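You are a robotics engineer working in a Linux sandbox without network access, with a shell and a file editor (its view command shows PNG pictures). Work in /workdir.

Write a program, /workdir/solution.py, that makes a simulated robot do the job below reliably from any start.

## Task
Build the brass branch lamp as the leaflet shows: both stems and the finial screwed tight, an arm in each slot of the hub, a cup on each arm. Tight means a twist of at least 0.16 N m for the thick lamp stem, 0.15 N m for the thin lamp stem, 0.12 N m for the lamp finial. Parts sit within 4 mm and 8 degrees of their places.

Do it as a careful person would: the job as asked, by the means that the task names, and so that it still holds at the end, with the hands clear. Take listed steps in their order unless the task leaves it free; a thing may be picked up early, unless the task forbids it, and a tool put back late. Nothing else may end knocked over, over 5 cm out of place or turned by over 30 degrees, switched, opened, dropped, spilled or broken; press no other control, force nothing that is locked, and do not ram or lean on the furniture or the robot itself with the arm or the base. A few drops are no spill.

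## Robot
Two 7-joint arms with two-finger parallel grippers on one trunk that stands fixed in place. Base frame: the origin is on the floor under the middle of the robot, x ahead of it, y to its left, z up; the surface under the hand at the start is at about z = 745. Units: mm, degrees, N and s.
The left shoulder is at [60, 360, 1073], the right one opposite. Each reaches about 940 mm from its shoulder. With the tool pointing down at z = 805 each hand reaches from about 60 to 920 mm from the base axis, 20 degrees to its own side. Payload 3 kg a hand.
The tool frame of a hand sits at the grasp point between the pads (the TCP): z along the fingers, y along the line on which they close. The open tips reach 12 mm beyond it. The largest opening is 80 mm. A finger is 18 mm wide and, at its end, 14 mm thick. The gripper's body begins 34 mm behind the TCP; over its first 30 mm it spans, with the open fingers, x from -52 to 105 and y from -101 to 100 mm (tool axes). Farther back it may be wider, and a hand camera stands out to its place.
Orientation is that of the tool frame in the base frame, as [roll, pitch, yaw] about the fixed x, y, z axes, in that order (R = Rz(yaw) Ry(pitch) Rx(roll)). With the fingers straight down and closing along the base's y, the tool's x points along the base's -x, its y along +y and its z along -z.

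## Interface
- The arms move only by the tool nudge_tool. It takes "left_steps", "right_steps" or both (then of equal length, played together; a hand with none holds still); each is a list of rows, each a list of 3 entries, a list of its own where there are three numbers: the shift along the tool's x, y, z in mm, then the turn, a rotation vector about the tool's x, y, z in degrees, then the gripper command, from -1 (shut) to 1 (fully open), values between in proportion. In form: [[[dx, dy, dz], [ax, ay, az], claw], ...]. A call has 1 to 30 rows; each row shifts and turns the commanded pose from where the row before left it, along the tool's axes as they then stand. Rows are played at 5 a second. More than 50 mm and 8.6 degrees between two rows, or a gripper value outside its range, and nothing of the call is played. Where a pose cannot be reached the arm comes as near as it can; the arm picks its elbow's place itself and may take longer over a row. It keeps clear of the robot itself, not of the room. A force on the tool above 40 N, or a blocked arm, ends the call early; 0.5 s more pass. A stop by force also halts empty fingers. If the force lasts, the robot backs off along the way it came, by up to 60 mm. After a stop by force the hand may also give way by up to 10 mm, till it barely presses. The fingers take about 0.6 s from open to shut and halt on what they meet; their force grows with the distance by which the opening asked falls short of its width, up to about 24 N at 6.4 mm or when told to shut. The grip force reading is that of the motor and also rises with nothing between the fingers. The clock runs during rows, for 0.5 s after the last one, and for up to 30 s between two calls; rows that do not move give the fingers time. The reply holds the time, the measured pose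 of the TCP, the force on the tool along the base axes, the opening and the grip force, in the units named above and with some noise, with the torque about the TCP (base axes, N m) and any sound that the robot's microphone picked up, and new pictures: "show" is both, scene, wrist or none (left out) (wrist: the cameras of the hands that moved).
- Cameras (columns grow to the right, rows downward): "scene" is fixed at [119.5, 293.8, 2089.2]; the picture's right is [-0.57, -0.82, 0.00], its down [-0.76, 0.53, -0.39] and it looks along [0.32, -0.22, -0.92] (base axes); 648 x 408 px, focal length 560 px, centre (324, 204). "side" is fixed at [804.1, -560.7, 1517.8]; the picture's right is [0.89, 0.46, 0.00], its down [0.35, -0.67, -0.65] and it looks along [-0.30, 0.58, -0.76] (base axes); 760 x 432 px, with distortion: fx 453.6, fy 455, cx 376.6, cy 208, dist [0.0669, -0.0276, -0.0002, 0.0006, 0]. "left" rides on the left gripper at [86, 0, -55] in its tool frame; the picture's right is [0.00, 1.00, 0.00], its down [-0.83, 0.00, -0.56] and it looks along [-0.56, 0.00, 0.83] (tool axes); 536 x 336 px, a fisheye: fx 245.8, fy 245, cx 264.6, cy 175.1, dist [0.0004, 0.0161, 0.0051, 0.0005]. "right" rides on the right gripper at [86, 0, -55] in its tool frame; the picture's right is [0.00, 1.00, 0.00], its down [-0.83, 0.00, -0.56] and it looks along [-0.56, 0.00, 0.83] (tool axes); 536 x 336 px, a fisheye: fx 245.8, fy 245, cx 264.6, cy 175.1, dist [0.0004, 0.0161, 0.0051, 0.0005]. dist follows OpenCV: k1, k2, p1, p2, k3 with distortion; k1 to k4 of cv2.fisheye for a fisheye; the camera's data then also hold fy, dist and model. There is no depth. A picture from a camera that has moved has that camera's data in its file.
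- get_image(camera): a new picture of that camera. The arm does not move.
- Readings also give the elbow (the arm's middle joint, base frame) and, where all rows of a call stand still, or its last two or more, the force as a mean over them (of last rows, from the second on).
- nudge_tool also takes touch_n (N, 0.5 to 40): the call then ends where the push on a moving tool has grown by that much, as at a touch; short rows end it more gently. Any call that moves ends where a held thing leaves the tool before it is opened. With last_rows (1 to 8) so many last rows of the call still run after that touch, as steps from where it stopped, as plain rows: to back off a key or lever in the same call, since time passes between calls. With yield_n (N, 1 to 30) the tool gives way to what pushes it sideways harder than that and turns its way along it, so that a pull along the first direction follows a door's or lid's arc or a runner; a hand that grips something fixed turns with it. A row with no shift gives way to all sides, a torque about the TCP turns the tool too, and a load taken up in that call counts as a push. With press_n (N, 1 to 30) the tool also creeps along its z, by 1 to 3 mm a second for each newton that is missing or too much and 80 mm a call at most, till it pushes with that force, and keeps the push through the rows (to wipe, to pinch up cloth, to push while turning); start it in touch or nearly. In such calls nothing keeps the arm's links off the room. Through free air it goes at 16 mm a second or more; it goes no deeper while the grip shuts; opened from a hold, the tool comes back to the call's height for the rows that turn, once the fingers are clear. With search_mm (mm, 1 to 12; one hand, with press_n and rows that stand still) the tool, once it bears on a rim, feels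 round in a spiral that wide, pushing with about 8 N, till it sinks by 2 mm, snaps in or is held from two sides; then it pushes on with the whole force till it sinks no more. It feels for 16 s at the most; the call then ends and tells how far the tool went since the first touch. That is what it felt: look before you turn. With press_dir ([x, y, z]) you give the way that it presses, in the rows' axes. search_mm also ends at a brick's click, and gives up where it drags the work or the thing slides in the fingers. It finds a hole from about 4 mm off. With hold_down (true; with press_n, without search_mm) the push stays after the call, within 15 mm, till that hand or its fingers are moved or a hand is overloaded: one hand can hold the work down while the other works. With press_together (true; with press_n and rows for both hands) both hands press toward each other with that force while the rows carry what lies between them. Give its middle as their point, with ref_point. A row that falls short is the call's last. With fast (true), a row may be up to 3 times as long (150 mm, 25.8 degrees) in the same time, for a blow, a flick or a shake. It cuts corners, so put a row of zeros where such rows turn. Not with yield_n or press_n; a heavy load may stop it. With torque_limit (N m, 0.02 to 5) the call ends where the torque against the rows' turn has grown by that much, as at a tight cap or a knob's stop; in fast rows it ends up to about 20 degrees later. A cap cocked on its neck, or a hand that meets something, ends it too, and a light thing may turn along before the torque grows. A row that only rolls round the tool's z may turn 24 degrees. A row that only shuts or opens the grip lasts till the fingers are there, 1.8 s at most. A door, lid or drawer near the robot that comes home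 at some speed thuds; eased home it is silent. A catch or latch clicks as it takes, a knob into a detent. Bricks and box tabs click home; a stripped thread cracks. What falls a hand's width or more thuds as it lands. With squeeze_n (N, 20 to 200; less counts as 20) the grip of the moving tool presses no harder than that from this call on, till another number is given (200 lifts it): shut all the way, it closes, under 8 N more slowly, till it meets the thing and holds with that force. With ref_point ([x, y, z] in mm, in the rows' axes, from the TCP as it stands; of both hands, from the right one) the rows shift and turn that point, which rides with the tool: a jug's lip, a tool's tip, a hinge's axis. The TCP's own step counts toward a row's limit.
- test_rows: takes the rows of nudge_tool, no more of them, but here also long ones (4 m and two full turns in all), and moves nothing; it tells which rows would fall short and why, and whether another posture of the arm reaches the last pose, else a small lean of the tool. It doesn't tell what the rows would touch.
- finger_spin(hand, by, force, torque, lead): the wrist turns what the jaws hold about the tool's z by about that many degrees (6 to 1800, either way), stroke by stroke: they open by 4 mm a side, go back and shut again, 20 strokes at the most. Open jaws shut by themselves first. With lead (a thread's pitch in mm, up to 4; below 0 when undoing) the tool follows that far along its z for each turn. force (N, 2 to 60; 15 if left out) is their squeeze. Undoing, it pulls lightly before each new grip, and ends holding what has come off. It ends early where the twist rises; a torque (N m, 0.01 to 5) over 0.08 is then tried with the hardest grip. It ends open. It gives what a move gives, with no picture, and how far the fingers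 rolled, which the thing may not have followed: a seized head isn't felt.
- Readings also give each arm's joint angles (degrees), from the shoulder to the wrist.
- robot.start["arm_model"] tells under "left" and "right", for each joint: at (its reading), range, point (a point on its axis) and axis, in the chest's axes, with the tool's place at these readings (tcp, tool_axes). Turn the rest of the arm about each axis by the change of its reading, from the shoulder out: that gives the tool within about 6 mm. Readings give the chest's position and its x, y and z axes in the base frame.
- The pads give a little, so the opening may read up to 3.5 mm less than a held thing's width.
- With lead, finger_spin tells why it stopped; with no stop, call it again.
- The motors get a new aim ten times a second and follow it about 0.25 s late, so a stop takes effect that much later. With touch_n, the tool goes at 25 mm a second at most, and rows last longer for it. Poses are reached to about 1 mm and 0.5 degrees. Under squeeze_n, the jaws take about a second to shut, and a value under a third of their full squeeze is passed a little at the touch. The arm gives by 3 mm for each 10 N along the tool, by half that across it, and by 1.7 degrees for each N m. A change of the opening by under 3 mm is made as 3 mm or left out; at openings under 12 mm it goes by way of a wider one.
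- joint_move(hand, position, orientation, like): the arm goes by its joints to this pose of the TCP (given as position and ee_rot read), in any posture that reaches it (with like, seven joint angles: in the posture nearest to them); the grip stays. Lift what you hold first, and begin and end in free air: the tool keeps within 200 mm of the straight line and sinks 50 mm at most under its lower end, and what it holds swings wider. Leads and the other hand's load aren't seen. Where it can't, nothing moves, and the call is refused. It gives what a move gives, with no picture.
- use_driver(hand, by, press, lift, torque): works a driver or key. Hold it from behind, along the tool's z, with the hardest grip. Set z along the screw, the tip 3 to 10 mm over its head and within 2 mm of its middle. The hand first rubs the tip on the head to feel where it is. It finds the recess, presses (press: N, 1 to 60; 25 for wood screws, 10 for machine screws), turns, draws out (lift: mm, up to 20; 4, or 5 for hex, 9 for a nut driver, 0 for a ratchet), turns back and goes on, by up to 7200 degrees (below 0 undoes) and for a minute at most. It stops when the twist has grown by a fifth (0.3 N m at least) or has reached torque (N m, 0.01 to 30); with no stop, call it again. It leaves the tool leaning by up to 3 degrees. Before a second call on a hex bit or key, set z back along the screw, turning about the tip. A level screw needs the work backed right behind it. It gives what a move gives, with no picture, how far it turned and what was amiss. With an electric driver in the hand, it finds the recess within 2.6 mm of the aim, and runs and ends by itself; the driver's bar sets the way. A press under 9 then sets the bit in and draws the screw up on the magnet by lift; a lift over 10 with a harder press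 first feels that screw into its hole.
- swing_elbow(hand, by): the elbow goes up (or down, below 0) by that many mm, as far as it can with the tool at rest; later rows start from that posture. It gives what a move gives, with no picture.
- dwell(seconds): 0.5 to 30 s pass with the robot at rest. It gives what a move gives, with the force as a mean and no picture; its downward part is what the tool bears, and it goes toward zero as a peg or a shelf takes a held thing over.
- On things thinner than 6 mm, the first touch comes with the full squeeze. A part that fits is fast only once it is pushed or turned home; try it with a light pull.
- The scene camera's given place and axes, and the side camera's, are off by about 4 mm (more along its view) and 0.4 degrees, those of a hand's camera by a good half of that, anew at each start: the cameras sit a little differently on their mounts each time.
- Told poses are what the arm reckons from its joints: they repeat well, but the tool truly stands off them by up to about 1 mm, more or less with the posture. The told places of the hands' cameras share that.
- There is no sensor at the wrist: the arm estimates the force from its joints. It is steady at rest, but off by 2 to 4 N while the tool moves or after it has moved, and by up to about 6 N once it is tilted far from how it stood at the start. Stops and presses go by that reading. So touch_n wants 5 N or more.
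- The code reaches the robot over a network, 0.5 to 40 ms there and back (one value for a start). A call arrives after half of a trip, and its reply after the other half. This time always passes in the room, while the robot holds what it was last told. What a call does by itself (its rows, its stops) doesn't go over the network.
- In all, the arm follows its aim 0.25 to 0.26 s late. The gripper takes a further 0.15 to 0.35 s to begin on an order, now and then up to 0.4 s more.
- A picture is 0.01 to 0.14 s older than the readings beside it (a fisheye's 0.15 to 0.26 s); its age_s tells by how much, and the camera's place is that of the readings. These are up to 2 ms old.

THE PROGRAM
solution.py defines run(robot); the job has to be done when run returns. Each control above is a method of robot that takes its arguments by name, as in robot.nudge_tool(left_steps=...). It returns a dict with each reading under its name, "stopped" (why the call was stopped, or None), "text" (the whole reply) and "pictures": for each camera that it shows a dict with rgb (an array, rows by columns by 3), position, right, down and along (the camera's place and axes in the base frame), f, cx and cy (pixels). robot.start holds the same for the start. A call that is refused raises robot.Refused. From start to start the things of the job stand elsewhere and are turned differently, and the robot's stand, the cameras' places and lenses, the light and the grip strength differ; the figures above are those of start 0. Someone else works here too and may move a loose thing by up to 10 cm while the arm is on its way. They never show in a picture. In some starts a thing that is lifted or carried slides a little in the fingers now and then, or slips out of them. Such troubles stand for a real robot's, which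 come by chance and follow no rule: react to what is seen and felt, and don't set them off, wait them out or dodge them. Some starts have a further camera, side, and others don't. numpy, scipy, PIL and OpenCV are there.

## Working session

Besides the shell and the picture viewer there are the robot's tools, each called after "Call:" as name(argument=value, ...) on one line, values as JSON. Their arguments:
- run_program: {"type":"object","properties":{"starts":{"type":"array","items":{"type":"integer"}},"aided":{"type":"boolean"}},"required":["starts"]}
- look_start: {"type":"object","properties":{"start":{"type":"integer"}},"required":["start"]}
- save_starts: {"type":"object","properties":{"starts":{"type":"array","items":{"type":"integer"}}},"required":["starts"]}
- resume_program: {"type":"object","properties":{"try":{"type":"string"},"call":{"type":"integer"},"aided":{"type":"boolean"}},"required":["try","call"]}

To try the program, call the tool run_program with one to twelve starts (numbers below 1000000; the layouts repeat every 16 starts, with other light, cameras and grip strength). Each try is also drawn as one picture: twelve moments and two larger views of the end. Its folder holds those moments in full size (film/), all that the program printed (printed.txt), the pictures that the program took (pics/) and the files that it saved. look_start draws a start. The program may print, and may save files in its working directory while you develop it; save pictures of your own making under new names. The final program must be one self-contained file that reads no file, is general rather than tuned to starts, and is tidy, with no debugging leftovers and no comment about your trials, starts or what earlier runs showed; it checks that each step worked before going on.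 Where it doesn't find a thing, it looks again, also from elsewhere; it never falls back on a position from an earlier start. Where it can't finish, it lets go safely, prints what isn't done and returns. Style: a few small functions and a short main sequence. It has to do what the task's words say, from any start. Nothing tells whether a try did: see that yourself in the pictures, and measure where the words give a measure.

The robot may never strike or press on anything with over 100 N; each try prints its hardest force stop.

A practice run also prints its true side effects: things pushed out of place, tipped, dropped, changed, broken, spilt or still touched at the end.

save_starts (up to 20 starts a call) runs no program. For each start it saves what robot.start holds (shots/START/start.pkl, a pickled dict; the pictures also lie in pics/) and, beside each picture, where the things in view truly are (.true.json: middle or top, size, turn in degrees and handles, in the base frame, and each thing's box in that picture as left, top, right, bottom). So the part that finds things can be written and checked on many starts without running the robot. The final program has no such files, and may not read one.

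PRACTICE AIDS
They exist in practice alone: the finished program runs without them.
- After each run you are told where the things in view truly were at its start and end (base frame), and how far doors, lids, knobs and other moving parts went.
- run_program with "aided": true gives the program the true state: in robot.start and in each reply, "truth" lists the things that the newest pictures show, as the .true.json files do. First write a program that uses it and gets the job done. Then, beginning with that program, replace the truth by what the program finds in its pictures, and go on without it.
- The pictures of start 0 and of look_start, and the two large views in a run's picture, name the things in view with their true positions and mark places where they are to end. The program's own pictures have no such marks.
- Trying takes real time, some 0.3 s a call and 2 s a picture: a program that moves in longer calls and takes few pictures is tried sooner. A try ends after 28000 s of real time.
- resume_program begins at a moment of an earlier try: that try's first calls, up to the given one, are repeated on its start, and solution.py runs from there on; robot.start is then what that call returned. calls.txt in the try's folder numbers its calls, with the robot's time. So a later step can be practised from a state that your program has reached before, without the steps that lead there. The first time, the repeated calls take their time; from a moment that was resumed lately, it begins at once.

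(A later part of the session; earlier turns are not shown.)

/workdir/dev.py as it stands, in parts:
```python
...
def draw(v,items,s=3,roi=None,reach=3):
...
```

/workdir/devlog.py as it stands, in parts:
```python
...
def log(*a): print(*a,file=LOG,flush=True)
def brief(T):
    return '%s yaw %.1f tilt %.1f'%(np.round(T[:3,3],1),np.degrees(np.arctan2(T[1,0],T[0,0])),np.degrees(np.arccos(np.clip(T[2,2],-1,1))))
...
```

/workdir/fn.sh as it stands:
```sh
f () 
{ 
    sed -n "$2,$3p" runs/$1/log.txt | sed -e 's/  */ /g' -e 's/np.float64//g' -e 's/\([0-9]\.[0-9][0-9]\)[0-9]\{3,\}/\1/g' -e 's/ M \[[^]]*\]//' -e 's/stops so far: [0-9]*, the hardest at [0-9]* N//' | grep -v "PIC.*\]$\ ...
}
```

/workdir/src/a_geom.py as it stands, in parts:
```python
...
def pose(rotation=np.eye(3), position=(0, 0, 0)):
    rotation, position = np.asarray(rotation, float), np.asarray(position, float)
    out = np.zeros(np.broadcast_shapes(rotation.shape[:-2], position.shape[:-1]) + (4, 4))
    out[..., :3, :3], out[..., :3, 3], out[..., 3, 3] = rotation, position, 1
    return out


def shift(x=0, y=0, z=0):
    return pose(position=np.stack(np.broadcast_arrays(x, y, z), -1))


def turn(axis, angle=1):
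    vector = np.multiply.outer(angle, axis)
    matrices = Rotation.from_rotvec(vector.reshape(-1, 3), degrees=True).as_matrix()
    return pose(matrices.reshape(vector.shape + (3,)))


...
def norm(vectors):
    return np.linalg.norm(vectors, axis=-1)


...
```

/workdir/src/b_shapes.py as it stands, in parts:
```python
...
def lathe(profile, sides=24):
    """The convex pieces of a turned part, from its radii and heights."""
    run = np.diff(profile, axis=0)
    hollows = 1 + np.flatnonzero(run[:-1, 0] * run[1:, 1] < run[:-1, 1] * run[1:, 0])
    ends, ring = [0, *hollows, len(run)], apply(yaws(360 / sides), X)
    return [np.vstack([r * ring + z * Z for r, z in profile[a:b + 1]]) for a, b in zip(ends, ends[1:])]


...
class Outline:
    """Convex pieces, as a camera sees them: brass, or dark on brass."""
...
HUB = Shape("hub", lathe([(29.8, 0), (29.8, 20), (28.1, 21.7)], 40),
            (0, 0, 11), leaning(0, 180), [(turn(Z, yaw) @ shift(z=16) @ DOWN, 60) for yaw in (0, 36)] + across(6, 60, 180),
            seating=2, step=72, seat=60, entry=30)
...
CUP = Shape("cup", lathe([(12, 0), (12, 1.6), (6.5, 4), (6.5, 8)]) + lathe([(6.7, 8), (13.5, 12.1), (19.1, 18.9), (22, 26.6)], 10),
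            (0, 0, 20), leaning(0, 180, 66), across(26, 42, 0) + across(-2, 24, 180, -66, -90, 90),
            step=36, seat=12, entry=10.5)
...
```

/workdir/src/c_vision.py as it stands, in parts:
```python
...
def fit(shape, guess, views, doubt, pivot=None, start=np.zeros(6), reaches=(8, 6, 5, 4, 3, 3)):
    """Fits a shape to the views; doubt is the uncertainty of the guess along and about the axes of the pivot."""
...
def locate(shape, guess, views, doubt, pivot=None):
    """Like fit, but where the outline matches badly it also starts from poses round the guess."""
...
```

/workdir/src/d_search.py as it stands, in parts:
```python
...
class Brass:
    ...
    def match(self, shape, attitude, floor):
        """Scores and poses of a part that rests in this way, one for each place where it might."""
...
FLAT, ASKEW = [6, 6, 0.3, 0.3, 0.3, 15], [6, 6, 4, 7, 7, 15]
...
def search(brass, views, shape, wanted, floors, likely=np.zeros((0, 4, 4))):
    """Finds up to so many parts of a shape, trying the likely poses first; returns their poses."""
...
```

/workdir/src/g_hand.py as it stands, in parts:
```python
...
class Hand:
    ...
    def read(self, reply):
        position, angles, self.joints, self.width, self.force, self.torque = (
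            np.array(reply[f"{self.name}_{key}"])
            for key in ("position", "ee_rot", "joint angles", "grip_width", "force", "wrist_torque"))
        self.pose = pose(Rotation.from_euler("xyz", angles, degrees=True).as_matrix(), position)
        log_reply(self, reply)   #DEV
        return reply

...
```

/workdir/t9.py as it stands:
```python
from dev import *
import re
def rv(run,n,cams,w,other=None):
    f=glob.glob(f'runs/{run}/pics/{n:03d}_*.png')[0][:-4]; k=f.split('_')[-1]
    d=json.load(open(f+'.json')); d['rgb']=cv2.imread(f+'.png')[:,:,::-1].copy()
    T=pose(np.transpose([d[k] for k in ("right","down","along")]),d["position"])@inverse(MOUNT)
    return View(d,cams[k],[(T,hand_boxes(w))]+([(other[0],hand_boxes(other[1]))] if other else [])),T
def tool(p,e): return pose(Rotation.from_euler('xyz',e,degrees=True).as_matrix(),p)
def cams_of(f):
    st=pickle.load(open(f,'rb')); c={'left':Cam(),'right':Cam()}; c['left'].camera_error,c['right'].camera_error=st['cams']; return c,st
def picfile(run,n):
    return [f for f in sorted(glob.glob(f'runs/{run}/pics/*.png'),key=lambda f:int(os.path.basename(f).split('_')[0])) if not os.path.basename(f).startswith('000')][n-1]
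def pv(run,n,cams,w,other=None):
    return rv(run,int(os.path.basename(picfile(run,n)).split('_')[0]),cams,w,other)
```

```bash
cd /workdir && sed -n 183,215p runs/029_start3/log.txt | grep PIC; ls runs/029_start3/*.pkl | head -3; cat > t17.py <<'E'
from t9 import *
cams,st=cams_of(sorted(glob.glob('runs/029_start3/state*.pkl'))[0])
import sys
n=int(sys.argv[1])
left=tool([591.8,78.4,895.6],[-179.4,-0.3,-0.3])
v,T=pv('029_start3',n,cams,80,(left,59.7))
hub=shift(592.5,78.3,879.4)@turn(Z,180)
foot=shift(589.6,78.5,753)
v.told=shift(-0.3,-1.3,0.8)@v.told
r=locate(HUB,hub,[v],[2,0.6,2.5,2,4,1.5],left)
print(r.support,r.merit,brief(r.pose))
r0=fit(HUB,hub,[v],[2,0.6,2.5,.1,.1,.1],left)
print(r0.support,r0.merit,brief(r0.pose))
a=draw(v,[(HUB,r0.pose)],5,([591,78,885],330)); b=draw(v,[(HUB,r.pose)],5,([591,78,885],330))
cv2.imwrite('/tmp/a.png',np.hstack([a,b]))
E
grep -n "#90 " runs/029_start3/log.txt
```

```text
    #85 l PIC 25 [-0.3  0.3  0.6] [-2. -0.  0.]
    #88 r PIC 26 [ 1.6 -0.3  0.9] [-2. -2.  0.]
    #90 r PIC 27 [ 1.9 -0.2  0.9] [-2. -3. -4.]
    #93 r PIC 28 [ 1.6 -0.6  1.1] [-2. -3. -4.]
    #98 l PIC 29 [-0.4  0.2  0.7] [-2. -0.  0.]
    #99 r PIC 30 [ 1.7 -0.5  1.2] [-2. -3. -4.]
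runs/029_start3/state169.pkl
runs/029_start3/state193.pkl
runs/029_start3/state247.pkl
196:    #90 r PIC 27 [ 1.9 -0.2  0.9] [-2. -3. -4.]
```

```bash
cd /workdir && python3 t17.py 27
```

```text
0.676923076923077 35 [592.8  77.7 878.2] yaw 179.9 tilt 6.5
0.28125 -16 [590.9  78.2 880. ] yaw -180.0 tilt 0.0
```

View /tmp/a.png

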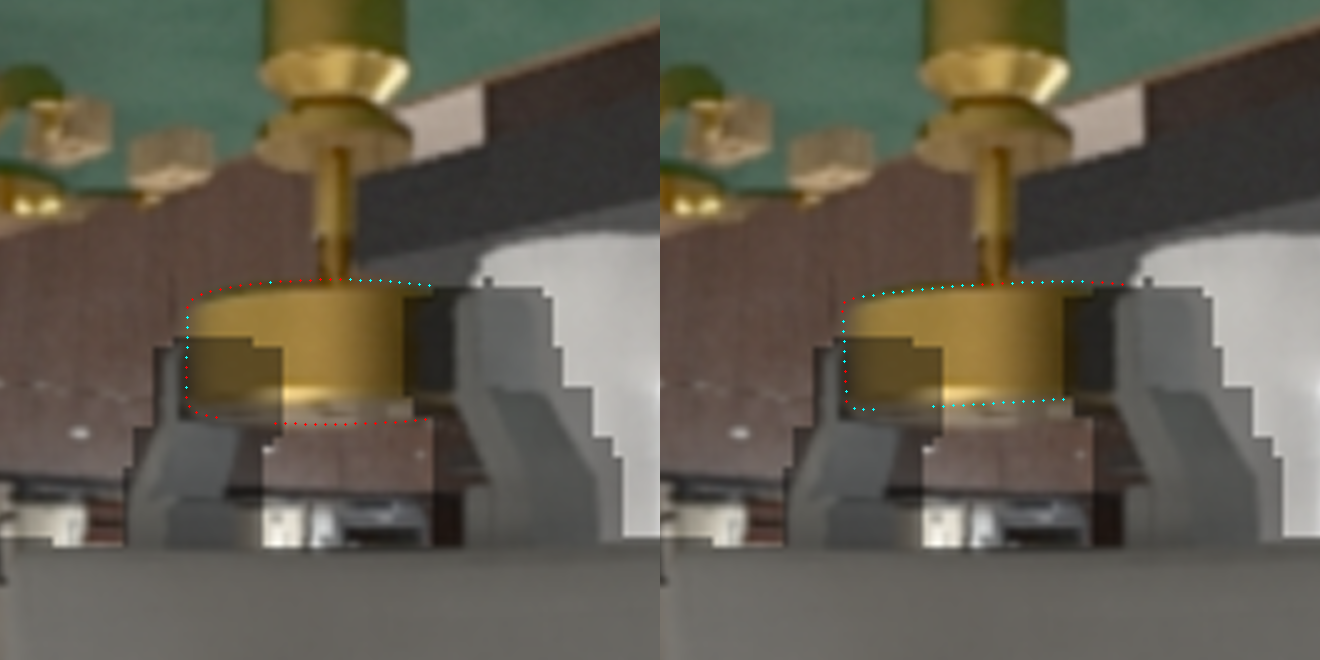

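```bash
cd /workdir && cat > holdstat.py <<'E'
import re,sys,glob,numpy as np
def nums(s): return [float(x) for x in re.findall(r'-?\d+\.?\d*(?:e-?\d+)?',s)]
for d in sorted(sum((glob.glob('runs/%s_start*'%r) for r in sys.argv[1:]),[])):
    L=open(d+'/log.txt').read().split('\n')
    for i,l in enumerate(L):
        m=re.match(r'\s+hold (.*) support (\S+) (\S+) change \[(.*?)\] \[(.*?)\]',l)
        if not m: continue
        t=re.search(r'tilt (\S+) \| middle-truth \[(.*?)\] true yaw (\S+) tilt (\S+)',L[i+1])
        if not t: continue
        e=np.array(nums(t[2])); dt=float(t[1])-float(t[4]); ch=np.array(nums(m[5]))
        pics=''.join(x.split()[1] for x in L[max(0,i-3):i] if ' PIC ' in x)
        if np.linalg.norm(e)>2.8 or (abs(dt)>3.5 and float(t[4])<20): print(d[5:],i+1,m[1],m[2],m[3],pics,'chg',m[4],'|',m[5],'err',e,'tilt',t[1],t[4])
E
python3 holdstat.py 029 028 | sed 's/  */ /g'
```

```text
028_start0 264 hub 0.75 42 l chg 0.8 -0. 1.6 | 2.6 -3.9 0.1 err [-1.3 1.2 -1.6] tilt 4.8 0
028_start0 271 hub 0.62 27 l chg 1.3 0. 3.1 | 5.8 -5.7 1. err [-0.4 1.5 -5.9] tilt 8.1 5
028_start0 730 arm 0.74 134 rl chg -0.5 0.5 3.1 | 0.2 -0.3 0.1 err [-0.8 2. 2. ] tilt 0.3 0
028_start0 811 arm 0.79 155 lr chg 3.8 0.6 -0.3 | -0.8 2.8 -0.8 err [2.5 1.6 0.4] tilt 2.9 3
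028_start0 1046 cup 0.75 66 l chg 0.4 -0.4 -3.4 | -1.9 6.4 0.4 err [0. 1.7 2.9] tilt 6.8 0
028_start0 1053 cup 0.77 69 r chg 1.2 -0.2 -1. | 0.7 0.8 0. err [-0.4 2. 4.9] tilt 7.4 0
028_start1 239 hub 0.10 -198 r chg 0.9 0.6 7.1 | 0.7 3.9 -0.5 err [ 0.3 1.9 35.9] tilt 0.6 0
028_start1 337 hub 0.71 37 l chg 1.1 -0.1 2.7 | -2.7 5.1 0.1 err [ 0.2 1.3 -2.4] tilt 5.8 0
028_start1 344 hub 0.55 18 l chg 0.3 -0. 3.1 | -4. 7.5 0.4 err [-0.1 1.5 -6.3] tilt 8.6 6
028_start1 531 finial 0.61 40 rl chg 4. 0.7 -3.4 | -0. -9.5 -2.3 err [-0.3 -1.5 -2.5] tilt 9.7 8
028_start1 630 finial 0.76 44 r chg -0.3 0.1 -0.2 | 0.3 8.8 1.8 err [ 0.3 1.4 -3.1] tilt 100.9 92
028_start1 708 finial 0.66 29 r chg -0.5 0.5 -0.3 | -0.2 9.9 -0.4 err [ 0.4 1.4 -3.4] tilt 102.1 92
028_start1 951 arm 0.80 75 l chg -1.9 -0.4 0.6 | 0.2 0.5 -0.4 err [-1.8 2.3 0.7] tilt 0.7 0
028_start1 956 arm 0.79 58 l chg 0.6 -0. 1.1 | 0.9 -0.5 -0.1 err [-1.3 2.7 0. ] tilt 1.6 1
028_start1 1113 arm 0.80 194 lr chg 1.2 0. -2.5 | -0.1 -1.7 0.2 err [-0.2 0. 3.7] tilt 1.7 0
028_start1 1302 arm 0.82 76 l chg -0. 0.1 -0.2 | 3.8 0.4 -0.6 err [0.5 0.9 2.7] tilt 89.9 90
028_start1 1673 cup 0.76 83 lr chg 1. 0.1 0.1 | 2.1 -5.5 -0.4 err [-0.3 1.7 0.5] tilt 6.0 2
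028_start2 309 hub 0.75 43 r chg 0.6 0.1 1.2 | 3. 4.3 -0.1 err [ 0.1 0.2 -3. ] tilt 5.4 0
028_start2 316 hub 0.55 19 r chg -0.1 -0. 3.4 | 3.9 7.6 -0.3 err [-0. 0. -5.5] tilt 8.6 5
029_start3 134 thick stem 0.75 63 l chg -1.6 0.1 1.5 | -0.8 3.5 0. err [-0.4 1. -0.9] tilt 3.7 0
029_start3 143 thick stem 0.72 53 l chg -1. 0.1 -0. | -1.3 4. -0. err [ 1. 0. -1.5] tilt 4.0 0
029_start3 198 hub 0.64 30 r chg 0. -0. 1.4 | -1.9 5.9 0.1 err [-1.5 0. -1.2] tilt 6.4 1
029_start3 205 hub 0.51 13 r chg 0.3 -0. 2.5 | -2.4 6.7 0.3 err [-0.6 -0.7 -4.5] tilt 7.1 6
029_start3 1120 cup 0.74 76 r chg -0.5 -1.2 -1.2 | -0.9 6.4 -0.8 err [-0.7 0.6 2.3] tilt 6.2 0
029_start4 326 hub 0.67 33 r chg 0.2 -0.1 0.8 | -1.8 6.4 0.1 err [-0.7 -0.2 -1.1] tilt 6.4 0
029_start4 333 hub 0.54 17 r chg -0.1 0. 3.3 | -3. 7.1 0.3 err [-0.8 -0.5 -5.1] tilt 7.4 7
029_start4 707 arm 0.84 97 r chg -1.4 0.2 0.2 | 0.2 0.2 -0.3 err [-2.5 -2. 0.4] tilt 0.4 0
029_start4 1033 arm 0.82 81 l chg -0.1 0.4 -0.7 | 0.1 -0.3 -0.4 err [ 1.7 -2.5 -2.4] tilt 2.4 4
029_start5 187 hub 0.75 43 r chg 0.5 -0.1 0.9 | -2.5 4.9 0.1 err [ 0.4 -1.1 -1.1] tilt 5.3 1
029_start5 194 hub 0.63 28 r chg -0.6 0. 3.4 | -3.4 6.9 0.3 err [-0.5 -1.1 -5.2] tilt 7.8 5
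029_start5 1071 cup 0.70 59 rl chg -0.8 -0.1 0.2 | -0.2 -0.7 -0.1 err [ 0.5 -1. -0.2] tilt 3.0 7
029_start7 217 hub 0.58 21 l chg 1.5 -0.1 0.9 | 2.7 -3.2 0.1 err [ 1. -0.7 -2. ] tilt 4.5 0
029_start7 224 hub 0.54 17 l chg 0.2 -0. 3.4 | 3.9 -8.4 0.3 err [-0.3 0.4 -5.9] tilt 9.4 4
029_start7 1049 arm 0.95 268 l chg 2.5 -0.5 -1.4 | -4.5 -0.4 2.2 err [4.3 0.3 1.4] tilt 90.6 89
029_start7 1113 arm 0.74 107 r chg -1.6 -0.2 1.2 | -0.5 -0.1 0. err [ 3.1 -0.8 -0.8] tilt 0.6 1
029_start7 1171 cup 0.79 84 r chg -0.9 -0.8 -1.4 | -0.6 4.3 -0.2 err [0.2 0.2 1.1] tilt 4.3 0
029_start7 1219 cup 0.85 99 r chg -0.1 0.1 1.6 | 4.6 -0.9 0.4 err [0.1 0.4 0.9] tilt 5.1 0
```

```bash
cd /workdir && . ./fn.sh; f 029_start3 1148 1161; echo; grep -n "survey cup" runs/029_start3/log.txt | sed 's/  */ /g' | cut -c1-150; f 029_start3 1296 1307;  f 029_start3 1500 1522
```

```text
 #553 l t1233.8 [570.6 171.8 967.6] [-178.0, 2.8, 104.3] F [-0.4 0.2 0.6] w 56.5 0.2 q [ 20 7 -1 126 5 47 -60] 
CHECKPOINT call 553 lamp 12
fetch cup [666.6 127.6 882.2] yaw 32.9 tilt 0.0 direct [array([1.7]), array([39.])]
pick cup left hold 0 cost 15.3 [ 412.8 -256.8 753.4] yaw 10.4 tilt 0.1
 #554 r t1236.5 [ 486.8 -420.4 1070.9] [179.9, 0.1, -122.7] F [1.1 1.4 1.6] w 79.9 0.0 q [ -7 -20 -1 140 0 60 -65] 
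 #555 l t1238.0 [ 570.6 172.2 1157.1] [-178.0, 2.8, 104.3] F [-0.8 0.5 2.7] w 56.5 0.0 q [ 19 -3 0 110 4 74 -58] 
 #556 l t1241.7 [ 412.3 -257.1 838.9] [-179.9, -0.1, -169.4] F [-0.1 0.7 3.5] w 56.5 0.1 q [61 45 -1 87 1 48 70] 
 see support 0.54 moved ((2.01), (6.37))
 cup [ 414.8 -257.2 753.4] yaw 16.8 tilt 0.2 | middle-truth [ 0.8 -1.1 0.7] true yaw -44.0 tilt 0
TROUBLE the cup is not where it was
 #558 l t1243.4 [ 412.6 -256.9 839.1] [-179.8, -0.2, -169.5] F [ 1.2 -0.4 2.3] w 56.5 0.1 q [61 45 -1 87 1 48 70] 

61: survey cup [ 428. -169.6 753.1] yaw 43.9 tilt 0.1 | middle-truth [-1. 0.4 0.4] true yaw -45.0 tilt 0
62: survey cup [ 412.5 -257. 753.2] yaw 8.8 tilt 0.1 | middle-truth [-1.4 0. 0.5] true yaw -44.0 tilt 0
63: survey cup [ 526.5 -194.1 753. ] yaw 5.7 tilt 0.1 | middle-truth [-1.5 -0.1 0.3] true yaw -13.0 tilt 0
64: survey cup [ 661. -170.6 753. ] yaw 32.6 tilt 0.0 | middle-truth [-1. -0.6 0.3] true yaw -21.0 tilt 0
65: survey cup [ 628. -263.9 752.9] yaw 7.8 tilt 0.1 | middle-truth [-1. -0.8 0.2] true yaw 26.0 tilt 0
263: survey cup [ 428.4 -169.9 753.5] yaw 9.1 tilt 0.1 | middle-truth [-0.6 0.1 0.8] true yaw -45.0 tilt 0
264: survey cup [ 412.8 -256.8 753.4] yaw 10.4 tilt 0.1 | middle-truth [-1.2 0.2 0.7] true yaw -44.0 tilt 0
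265: survey cup [ 526.7 -194.2 753.2] yaw 39.7 tilt 0.1 | middle-truth [-1.3 -0.2 0.5] true yaw -13.0 tilt 0
266: survey cup [ 661.3 -170.4 752.9] yaw 34.0 tilt 0.1 | middle-truth [-0.7 -0.4 0.2] true yaw -21.0 tilt 0
267: survey cup [ 628.3 -263.8 753. ] yaw 8.0 tilt 0.1 | middle-truth [-0.7 -0.8 0.3] true yaw 26.0 tilt 0
1212: survey cup [567.3 165.3 882.2] yaw -75.1 tilt 0.0 | middle-truth [-0.7 -1.7 0.5] true yaw -56.0 tilt 1
1213: survey cup [ 526.9 -193.8 753. ] yaw 40.1 tilt 0.1 | middle-truth [-1.1 0.2 0.3] true yaw -13.0 tilt 0
1214: survey cup [ 412.1 -256.6 753.2] yaw 9.3 tilt 0.0 | middle-truth [-1.9 -0.6 0.5] true yaw -44.0 tilt 0
1215: survey cup [ 570.5 -122. 753. ] yaw 20.1 tilt 0.1 | middle-truth [-0.5 -0. 0.3] true yaw -72.0 tilt 0
1216: survey cup [ 627.9 -264.1 752.7] yaw 8.2 tilt 0.1 | middle-truth [-1.1 -1.1 0. ] true yaw 26.0 tilt 0
1358: survey cup [567.4 165.3 882.2] yaw -75.1 tilt 0.0 | middle-truth [-0.6 -1.7 0.5] true yaw -56.0 tilt 1
1359: survey cup [666.2 127.3 882.2] yaw -147.1 tilt 0.0 | middle-truth [-0.8 -0.7 0.5] true yaw -94.0 tilt 1
1360: survey cup [ 527.3 -193.8 753.1] yaw 39.4 tilt 0.1 | middle-truth [-0.7 0.2 0.4] true yaw -13.0 tilt 0
1361: survey cup [ 412.9 -256.7 753.1] yaw 10.0 tilt 0.1 | middle-truth [-1.1 -0.7 0.4] true yaw -44.0 tilt 0
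1362: survey cup [ 628.4 -264.1 752.9] yaw 9.2 tilt 0.1 | middle-truth [-0.6 -1.1 0.2] true yaw 26.0 tilt 0
1575: survey cup [567.3 165.5 882.2] yaw -75.1 tilt 0.0 | middle-truth [-0.7 -1.5 0.5] true yaw -56.0 tilt 1
1576: survey cup [666. 127.5 882.2] yaw -147.1 tilt 0.0 | middle-truth [-1. -1.5 0.5] true yaw -93.0 tilt 1
1577: survey cup [500.6 83.3 882.2] yaw -3.1 tilt 0.0 | middle-truth [-0.4 0.3 0.5] true yaw -127.0 tilt 1
1578: survey cup [660.4 21.8 882.2] yaw 140.9 tilt 0.0 | middle-truth [-2.6 -0.2 0.5] true yaw -58.0 tilt 1
1579: survey cup [ 455.1 -226.3 764. ] yaw 14.5 tilt 66.2 | middle-truth [-1.1 -0.2 0.3] true yaw -61.0 tilt 70
fetch cup [501.1 83.8 882.2] yaw 176.9 tilt 0.0 direct [array([1.3]), array([1.3])]
pick cup left hold 0 cost 14.8 [ 412.1 -256.6 753.2] yaw 9.3 tilt 0.0
 #613 r t1322.6 [ 487.1 -420.1 1071. ] [179.9, -0.1, -94.9] F [1.2 1.3 0.6] w 79.9 0.1 q [ -7 -20 -1 140 0 60 -93] 
 #614 l t1323.8 [ 668.3 127. 1076. ] [-179.0, 0.3, 32.6] F [-0.3 0.7 2.4] w 56.6 0.1 q [ 19 19 3 92 -1 70 -126] 
 #615 l t1329.0 [ 411.7 -256.5 839.2] [179.9, 0.1, -170.8] F [-0.5 1.3 2.4] w 56.6 0.0 q [61 44 -1 87 1 48 69] 
 see support 0.55 moved ((3.04), (2.50))
 cup [ 415.1 -256.2 753.2] yaw 11.8 tilt 0.1 | middle-truth [ 1.1 -0.1 0.5] true yaw -44.0 tilt 0
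TROUBLE the cup is not where it was
 #617 l t1330.8 [ 411.8 -256.4 839.3] [-180.0, 0.1, -170.8] F [-0.6 1.3 2.4] w 56.6 0.1 q [61 44 -1 87 1 48 69] 
pick cup right hold 0 cost 19.6 [ 412.9 -256.7 753.1] yaw 10.0 tilt 0.1
 #694 l t1440.7 [ 486.5 420.3 1071.1] [179.9, 0.3, 81.5] F [1.2 1.7 2.4] w 79.6 0.0 q [ -8 -20 0 140 0 60 -107] 
 #695 r t1445.0 [ 412.9 -256.7 839.4] [-180.0, 0.1, 153.8] F [2.9 1.5 1.9] w 56.6 0.0 q [ -8 1 24 162 -1 17 43] 
 see support 0.66 moved ((0.68), (0.77))
 cup [ 412.8 -256. 753.1] yaw 10.7 tilt 0.2 | middle-truth [-1.2 0. 0.4] true yaw -44.0 tilt 0
 #697 r t1446.8 [ 412.6 -255.8 803.9] [-179.8, 0.2, 155.1] F [-0.3 1.2 1.5] w 56.6 0.1 q [-12 10 23 160 -20 12 56] 
 #698 r t1449.1 [ 412.9 -255.5 779.1] [-179.8, 0.2, 155.0] F [-0.1 0.3 1.7] w 56.6 0.1 q [ -5 15 14 158 -30 8 64] 
 short 0.5 low False
 #699 r t1450.7 [ 412.8 -255.5 778.8] [-179.8, 0.1, 155.0] F [-0.4 0.5 1.6] w 42.6 32.4 q [ -5 15 14 158 -30 8 64] 
 width 42.6 nominal 42
 #700 r t1451.8 [ 412.5 -255.6 813.3] [-179.8, 0.1, 155.0] F [ 1.2 1.1 -1. ] w 42.6 31.9 q [-14 7 26 161 -16 13 53] 
 hold cup support 0.88 120 change [-0.5 0. -0.6] [-0.5 -0.8 0.8]
 cup [ 412.7 -255.8 787.6] yaw -25.0 tilt 0.3 | middle-truth [-1.3 0.3 -0.1] true yaw -44.0 tilt 0
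seat cup right [559.7 -4.9 882.2] yaw 68.9 tilt 0.0
 #702 r t1453.9 [ 448.5 -220.1 830.2] [-179.0, 0.3, 171.0] F [-1.1 1.7 1.4] w 0.0 21.8 q [ -5 8 23 153 -13 19 38] stopped (right hand): the held thing left the tool; the commanded pose 
POSTURE [ 40.4 12.6 0. 118.1 -0.1 49.4 -28.5]
TROUBLE the cup has slipped out
 #703 l t1454.8 [ 487.1 420.7 1070.4] [179.9, 0.2, 81.5] F [-1.1 0.5 3.6] w 79.6 0.1 q [ -8 -20 0 140 0 60 -107] 
```

```bash
cd /workdir && sed -n 1155,1158p runs/029_start3/log.txt | grep PIC; sed -n 1300,1304p runs/029_start3/log.txt | grep PIC;  . ./fn.sh; f 029_start5 1208 1220; sed -n 1213,1219p runs/029_start5/log.txt | grep PIC; grep -h "see support" runs/029*/log.txt runs/028*/log.txt | awk '{print $3}' | sort | uniq -c | tr '\n' ';' | sed 's/  */ /g'
```

```text
    #557 l PIC 163 [-0.1  0.4  0.6] [-2. -1.  1.]
    #616 l PIC 184 [-0.4  0.4  0.2] [-2. -1. -0.]
CHECKPOINT call 566 lamp 14
fetch cup [662.6 24.2 882.2] yaw -36.9 tilt 0.0 direct [array([43.9]), array([1.9])]
pick cup right hold 0 cost 16.4 [ 502.9 -215.7 752.8] yaw 17.1 tilt 0.1
 #567 l t1246.0 [ 487.4 420.9 1070.5] [-179.9, -0.1, 45.0] F [ 1.8 -0.3 -1.4] w 80.0 0.1 q [ -8 -20 0 140 0 60 -143] 
 #568 r t1248.0 [ 501.5 -51.8 1015.1] [-179.9, 1.1, 179.8] F [-2.2 -0.9 0.8] w 56.6 0.0 q [ 36 2 -1 126 -1 52 36] 
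 #569 r t1249.9 [ 502.9 -215.3 839.1] [179.8, -0.1, -163.0] F [-1.3 0.3 1.5] w 56.6 0.1 q [ 48 14 -28 144 16 25 -10] 
 see support 0.03 moved ((15.19), (13.17))
 cup [ 511.5 -228.2 752.8] yaw 4.0 tilt 0.1 | middle-truth [-73.5 32.8 0.1] true yaw 178.0 tilt 0
TROUBLE the cup is not where it was
 #571 l t1251.7 [ 487.5 420.4 1070.8] [-179.9, -0.1, 45.0] F [ 1. 0.5 -0.8] w 80.0 0.0 q [ -8 -20 0 140 0 60 -143] 
    #570 r PIC 172 [ 1.6 -0.3  0.9] [-2. -1. -0.]
 1 0.03; 1 0.05; 2 0.09; 1 0.38; 1 0.49; 1 0.54; 1 0.55; 1 0.66; 1 0.69; 1 0.71; 1 0.72; 2 0.73; 2 0.74; 3 0.76; 1 0.77; 3 0.78; 4 0.79; 3 0.80; 6 0.81; 11 0.82; 9 0.83; 4 0.84; 2 0.85; 8 0.86; 8 0.87; 8 0.88; 6 0.89; 8 0.90; 8 0.91; 10 0.92; 5 0.93; 6 0.94;
```

```bash
cd /workdir && cat > t17.py <<'E'
from t9 import *
cams,st=cams_of(sorted(glob.glob('runs/029_start3/state*.pkl'))[0])
v,T=pv('029_start3',163,cams,56.5)
cup=shift(412.8,-256.8,753.2)@turn(Z,10.4)
r=locate(CUP,cup,[v],FLAT)
print(r.support,r.merit,brief(r.pose))
a=draw(v,[(CUP,r.pose)],5,([412,-256,765],330)); b=draw(v,[],5,([412,-256,765],330))
cv2.imwrite('/tmp/a.png',np.hstack([a,b]))
E
python3 t17.py; . ./fn.sh; grep -n -B6 -A2 "see support 0.\(38\|49\|09\|05\)" runs/029*/log.txt runs/028*/log.txt | grep -v "#[0-9]* [lr] t\|travel" | sed 's/  */ /g' | cut -c1-190
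```

```text
0.5555555555555556 25 [ 415.2 -256.2  753.2] yaw 12.2 tilt 0.1
runs/029_start4/log.txt-143- survey finial [435.3 -70.5 766.2] yaw -74.7 tilt 92.0 | middle-truth [ 0. -0.5 0.3] true yaw -178.0 tilt 92
runs/029_start4/log.txt-144-fetch thick stem [590.8 78.7 785. ] yaw 0.0 tilt 0.0 direct [array([0.4]), array([0.4])]
runs/029_start4/log.txt-145-pick thick stem right hold 1 cost 26.1 [ 648.4 -243.7 770.4] yaw -145.6 tilt 90.0
runs/029_start4/log.txt-148- #58 r PIC 22 [ 1.2 -0.4 1.4] [-3. -1. 0.]
runs/029_start4/log.txt:149: see support 0.09 moved (np.float64(2.4503659500064363), np.float64(7.850030684432584))
runs/029_start4/log.txt-150- thick stem [ 649. -246. 770.4] yaw -139.8 tilt 90.0 | middle-truth [-67.8 -22.6 0.4] true yaw -61.0 tilt 90
runs/029_start4/log.txt-151-TROUBLE the thick stem is not where it was
--
runs/029_start4/log.txt-1148-pick arm left hold 22 cost 35.1 [484.7 313.7 777.7] yaw 176.7 tilt 89.7
runs/029_start4/log.txt-1153- #528 l PIC 160 [-0.4 0.5 0.5] [-2. 1. 0.]
runs/029_start4/log.txt:1154: see support 0.38 moved (np.float64(0.6769035098108966), np.float64(1.078759728304958))
runs/029_start4/log.txt-1155- arm [484.9 313.1 777.8] yaw 177.8 tilt 89.5 | middle-truth [ 0.5 -1. 0.7] true yaw 177.0 tilt 79
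runs/029_start4/log.txt-1156-TROUBLE the arm is not where it was
--
runs/029_start4/log.txt-1234-POSTURE [-27.6 3.1 30. 157.1 -5.5 20.3 -85.8]
runs/029_start4/log.txt-1235- #558 l PIC 171 [-0.6 0.5 0.8] [-2. 0. -1.]
runs/029_start4/log.txt:1236: see support 0.49 moved (np.float64(1.059738440043499), np.float64(1.4145934299982357))
runs/029_start4/log.txt-1237- arm [484.2 314.2 778. ] yaw 175.4 tilt 89.4 | middle-truth [-0.2 -0. 0.8] true yaw 177.0 tilt 79
runs/029_start4/log.txt-1238-TROUBLE the arm is not where it was
--
runs/028_start0/log.txt-74-pick thick stem left hold 1 cost 24.2 [ 615.1 -118.7 770.4] yaw -75.1 tilt 89.9
runs/028_start0/log.txt-79- #31 l PIC 13 [-0. -0.1 0.2] [-3. -1. -0.]
runs/028_start0/log.txt:80: see support 0.09 moved (np.float64(23.4095543709022), np.float64(6.448175407666202))
runs/028_start0/log.txt-81- thick stem [ 633.3 -133.4 770.4] yaw -79.8 tilt 89.9 | middle-truth [ -4.6 -71.1 0.5] true yaw -30.0 tilt 90
runs/028_start0/log.txt-82-TROUBLE the thick stem is not where it was
--
runs/028_start1/log.txt-72-pick thick stem left hold 1 cost 24.2 [ 578.1 -207.8 770.3] yaw -136.8 tilt 90.1
runs/028_start1/log.txt-77- #30 l PIC 13 [-0.7 0.5 0.5] [-3. -0. 0.]
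runs/028_start1/log.txt:78: see support 0.05 moved (np.float64(25.84847357974007), np.float64(6.895607820771178))
runs/028_start1/log.txt-79- thick stem [ 595.2 -227.1 770.3] yaw -129.6 tilt 90.1 | middle-truth [-15.6 7. 0.2] true yaw 17.0 tilt 90
runs/028_start1/log.txt-80-TROUBLE the thick stem is not where it was
```

View /tmp/a.png

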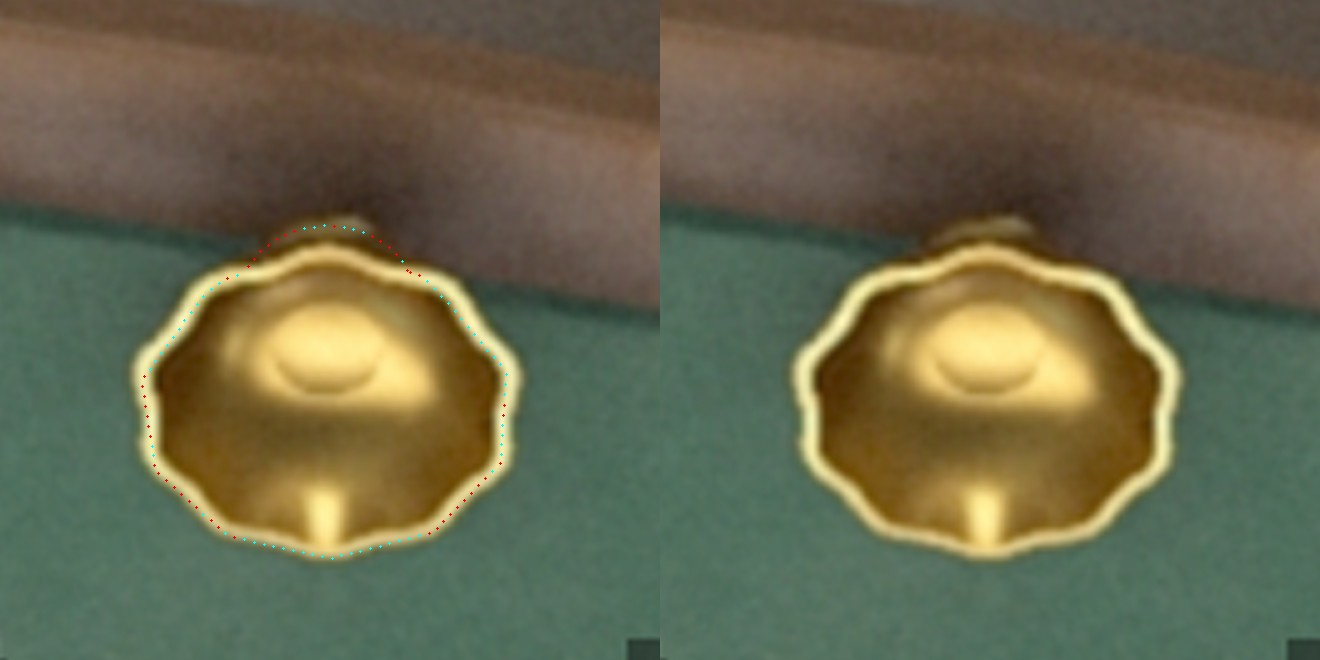

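```bash
cd /workdir && cat > t18.py <<'E'
from t9 import *
def nums(s): return [float(x) for x in re.findall(r'-?\d+\.?\d*(?:e-?\d+)?',s)]
items=[]
for run in ['029_start3','029_start4','029_start5','029_start7','028_start0','028_start1','028_start2']:
    cams,st=cams_of(sorted(glob.glob(f'runs/{run}/state*.pkl'))[0])
    L=open(f'runs/{run}/log.txt').read().split('\n')
    for i,l in enumerate(L):
        if 'see support' in l and L[i+1].split()[0]=='cup' and float(l.split()[2])>.4:
            n=int(re.search(r'PIC (\d+)',L[i-1])[1]); t=nums(L[i+1])
            if t[4]>5: continue
            v,T=pv(run,n,cams,57)
            items.append((run,n,v,shift(*t[:3])@turn(Z,t[3]),np.array(t[:3])-t[5:8]))
print(len(items))
def cup(r,h,r2=19.1,r3=13.5): return Outline(lathe([(12, 0), (12, 1.6), (6.5, 4), (6.5, 8)]) + lathe([(6.7, 8), (r3, 12.1), (r2, 18.9), (r, h)], 10))
for r,h in [(22,26.6),(22.4,26.6),(22.8,26.6),(22.4,27.2),(22,27.4),(22.4,26)]:
    s=cup(r,h); R=[fit(s,T,[v],FLAT) for _,_,v,T,_ in items]
    sup=np.array([x.support for x in R]); err=np.array([(x.pose[:3,3]-it[4])[:2] for x,it in zip(R,items)])
    print(r,h,'mean %.3f min %.2f'%(sup.mean(),sup.min()),np.round(np.sort(sup)[:6],2).tolist(),'err',err.mean(0),err.std(0))
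E
python3 t18.py
```

```text
32
22 26.6 mean 0.774 min 0.53 [0.53, 0.54, 0.64, 0.64, 0.7, 0.71] err [-0.27  0.08] [0.75 0.8 ]
22.4 26.6 mean 0.765 min 0.42 [0.42, 0.42, 0.63, 0.67, 0.69, 0.69] err [-0.17  0.01] [0.78 0.78]
22.8 26.6 mean 0.751 min 0.37 [0.37, 0.37, 0.53, 0.58, 0.63, 0.65] err [-0.05 -0.06] [0.74 0.7 ]
22.4 27.2 mean 0.747 min 0.36 [0.36, 0.39, 0.6, 0.64, 0.67, 0.67] err [-0.12 -0.02] [0.73 0.79]
22 27.4 mean 0.755 min 0.43 [0.43, 0.48, 0.61, 0.65, 0.68, 0.68] err [-0.22  0.08] [0.7  0.82]
22.4 26 mean 0.769 min 0.44 [0.44, 0.46, 0.69, 0.69, 0.7, 0.72] err [-0.18  0.01] [0.88 0.81]
```

```bash
cd /workdir && . ./fn.sh; f 029_start7 480 498; echo; f 029_start7 944 960; echo;  f 029_start7 1280 1310
```

```text
 hub [647.8 79.1 845. ] yaw 169.0 tilt 0.0 | middle-truth [ 0.8 0.1 -0.2] true yaw -101.0 tilt 0
fetch arm [700.3 103.6 870.2] yaw 25.0 tilt 0.0 direct [array([2.3, 1.7, 2.6, inf, inf]), array([inf, inf, inf, inf, inf])]
pick arm right hold 22 cost 29.5 [515.1 225.7 755.8] yaw 35.4 tilt 84.6
 #228 r t721.7 [ 543.1 20.9 1025.7] [-180.0, 14.2, -119.8] F [ 1.9 -0.5 0.2] w 79.8 0.1 q [ 35 8 2 119 8 40 -28] 
 #229 r t723.2 [458.1 103.9 868.3] [-175.8, -17.5, -56.9] F [ 0.3 -1.8 -1. ] w 79.8 0.2 q [ 51 28 2 111 -27 46 -52] 
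 #230 r t724.9 [458.1 234.1 818.8] [-175.9, -17.3, -57.1] F [ 1.9 -0.5 0.6] w 79.8 0.0 q [ 58 50 2 80 -22 56 -50] 
 see support 0.86 moved ((3.23), (0.20))
 arm [511.9 225.3 756. ] yaw 35.5 tilt 84.5 | middle-truth [ 0.6 -0.6 0.8] true yaw 35.0 tilt 81
 #232 r t727.5 [463. 225.1 785.1] [-175.8, -17.3, -56.6] F [ 1.9 -1.3 -1.4] w 23.2 0.0 q [ 58 53 1 80 -24 53 -50] 
 #233 r t730.1 [469.2 219.7 760.9] [-175.8, -17.3, -56.6] F [ 0. -1.7 0. ] w 23.2 0.0 q [ 57 56 1 80 -24 51 -50] stopped in row 9 (right hand): the force on the tool changed by as muc 
 short 1.1 low True
 #234 r t731.3 [469.2 219.7 760.8] [-175.8, -17.3, -56.6] F [-0.1 -1.5 -0.2] w 0.0 16.2 q [ 57 56 1 80 -24 51 -50] 
 width 0.0 nominal 9.5
 #235 r t732.4 [469.1 219.9 761.1] [-175.8, -17.3, -56.6] F [-0.3 -1.1 0.3] w 14.0 0.1 q [ 57 55 1 80 -24 51 -50] 
 #236 r t733.5 [456.1 231.9 817.2] [-175.8, -17.3, -56.6] F [ 1.8 0.6 -0.9] w 14.0 0.0 q [ 58 50 2 81 -23 56 -50] 
TROUBLE the arm was not gripped
 #237 l t734.5 [ 487.2 419.7 1070.5] [-180.0, 0.1, 136.7] F [ 1.5 -0.5 -0.3] w 38.0 0.1 q [ -7 -20 -1 140 0 60 -51] 

pick arm left hold 19 cost 31.7 [814. 265.5 758.2] yaw 117.1 tilt 90.0
 #456 r t1093.0 [ 487. -420.5 1070.2] [179.9, 0.3, -113.5] F [-0.1 -0.7 0.4] w 17.8 0.0 q [ -7 -20 -1 140 0 60 -74] 
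 #457 l t1097.2 [812.7 351.7 875.9] [-179.7, 0.2, -166.9] F [ 2. -1.4 -2.3] w 80.0 0.0 q [ 1 50 0 72 1 58 13] 
 #458 l t1098.9 [812.6 222.2 826.5] [-180.0, 0.0, -166.9] F [ 0.5 -0.4 -1.2] w 80.0 0.0 q [10 57 0 66 0 57 24] 
 see support 0.92 moved ((2.23), (0.68))
 arm [812.1 266.6 758.5] yaw 117.7 tilt 90.0 | middle-truth [0.8 0.1 0.4] true yaw 118.0 tilt 90
 strained 68
 #460 l t1102.9 [811.2 223.1 789. ] [180.0, 0.0, -166.4] F [ 2.4 -0.5 -0.2] w 23.5 0.1 q [10 61 0 65 0 54 24] 
 #461 l t1105.0 [811.4 222.5 771.1] [180.0, 0.0, -166.4] F [ 1.8 -1.1 -0.8] w 23.5 0.1 q [10 63 0 64 0 53 24] stopped in row 8 (left hand): the force on the tool changed by as much 
 #462 l t1106.2 [811.5 222.6 771. ] [179.9, 0.0, -166.4] F [ 1.1 -1.4 -0.7] w 23.5 0.0 q [10 63 0 64 0 53 24] stopped in row 3 (left hand): the force on the tool changed by as much 
 short 7.0 low True
 #463 l t1107.3 [811.5 222.6 830.4] [180.0, 0.0, -166.4] F [ 1.5 -0.2 -1.8] w 23.5 0.1 q [10 57 0 67 0 57 24] 
TROUBLE the arm was not gripped
 #464 l t1108.3 [811.7 222.6 830.8] [180.0, 0.0, -166.4] F [ 1.6 -0.2 -1.5] w 23.5 0.1 q [10 57 0 66 0 57 24] 

 pressed to 0.3
 #610 l t1347.5 [726.8 117.6 906.4] [-178.6, -0.1, 25.1] F [ 1.3 -1.7 -0.3] w 56.8 0.0 q [ 20 39 0 86 -1 56 -134] 
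 lamp left support 0.71 41 moved [-0.2 0.4 0.1] to [645.1 80.4]
 lamp right support 0.82 191 moved [ 0.6 0.3 -0.5] to [645.8 80.3]
 seated? cup support 0.72 70 [-0.2 0.4 -0.2] [-0.7 -0.8 -1.5]
 cup [727.4 118. 881.6] yaw -156.2 tilt 1.6 | middle-truth [-0.3 -1.1 -0.1] true yaw 152.0 tilt 2
 #613 l t1351.1 [727.7 115.9 965.9] [-178.6, -0.1, 25.1] F [ 0.6 -0.4 -2.3] w 56.8 0.1 q [ 20 35 1 83 -2 63 -134] 
CHECKPOINT call 613 lamp 13
fetch cup [556.9 97.3 882.2] yaw 168.9 tilt 0.0 direct [array([1.4]), array([6.7])]
pick cup right hold 0 cost 20.3 [ 687.7 -288.7 753.2] yaw 11.8 tilt 0.2
 #614 l t1353.8 [ 486.8 420.4 1070.5] [-180.0, 0.2, 54.5] F [ 0.8 -1.5 -1.1] w 56.8 0.2 q [ -8 -20 0 140 0 60 -134] 
 #615 r t1355.9 [ 688. -288.8 838.8] [179.8, -0.1, -23.9] F [ 0.6 0.6 -0.5] w 79.5 0.1 q [ 5 33 2 109 -2 39 -148] 
 see support 0.85 moved ((0.51), (1.77))
 cup [ 688. -289.1 753.2] yaw 13.6 tilt 0.1 | middle-truth [ 0. -0.1 0.5] true yaw -6.0 tilt 0
 #617 r t1357.8 [ 688.4 -288.3 805.2] [179.8, 0.0, -22.9] F [ 0.2 -1.8 1. ] w 55.5 0.1 q [ 4 37 2 108 -3 36 -149] 
 #618 r t1360.1 [ 687.5 -288.7 779.6] [179.8, 0.0, -22.9] F [ 0.9 -1.6 0.7] w 55.5 0.1 q [ 4 40 2 107 -3 33 -149] 
 short 0.8 low False
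 #619 r t1361.8 [ 687.6 -288.7 780. ] [179.8, 0.0, -22.9] F [ 1.1 -1.5 0.9] w 42.5 21.6 q [ 4 40 2 107 -3 33 -149] 
 width 42.5 nominal 42
 #620 r t1362.9 [ 687.7 -288.1 814.8] [179.9, -0.2, -22.9] F [ 0.6 -0.5 -1.2] w 31.8 0.4 q [ 4 35 3 108 -3 36 -149] stopped in row 3 (right hand): the held thing left the tool; the comma 
TROUBLE the right arm was stopped on its way
 #621 l t1363.9 [ 487.2 420. 1070.5] [-179.9, 0.2, 54.4] F [-0.1 -1. -0.7] w 56.8 0.0 q [ -8 -20 0 140 0 60 -134] 
 #622 r t1364.8 [ 687.7 -288. 814.9] [179.9, -0.1, -22.9] F [ 0.5 -0.5 -1.3] w 0.0 15.7 q [ 4 35 3 108 -3 36 -149] 
 #623 r t1365.9 [ 687.7 -288. 814.9] [179.9, -0.1, -22.9] F [ 0.5 -0.5 -1.3] w 14.0 0.0 q [ 4 35 3 108 -3 36 -149] 
 peek left rating 0.3 cost 2.0 eye [ 530. 188.7 1100.9] tilt 19
```

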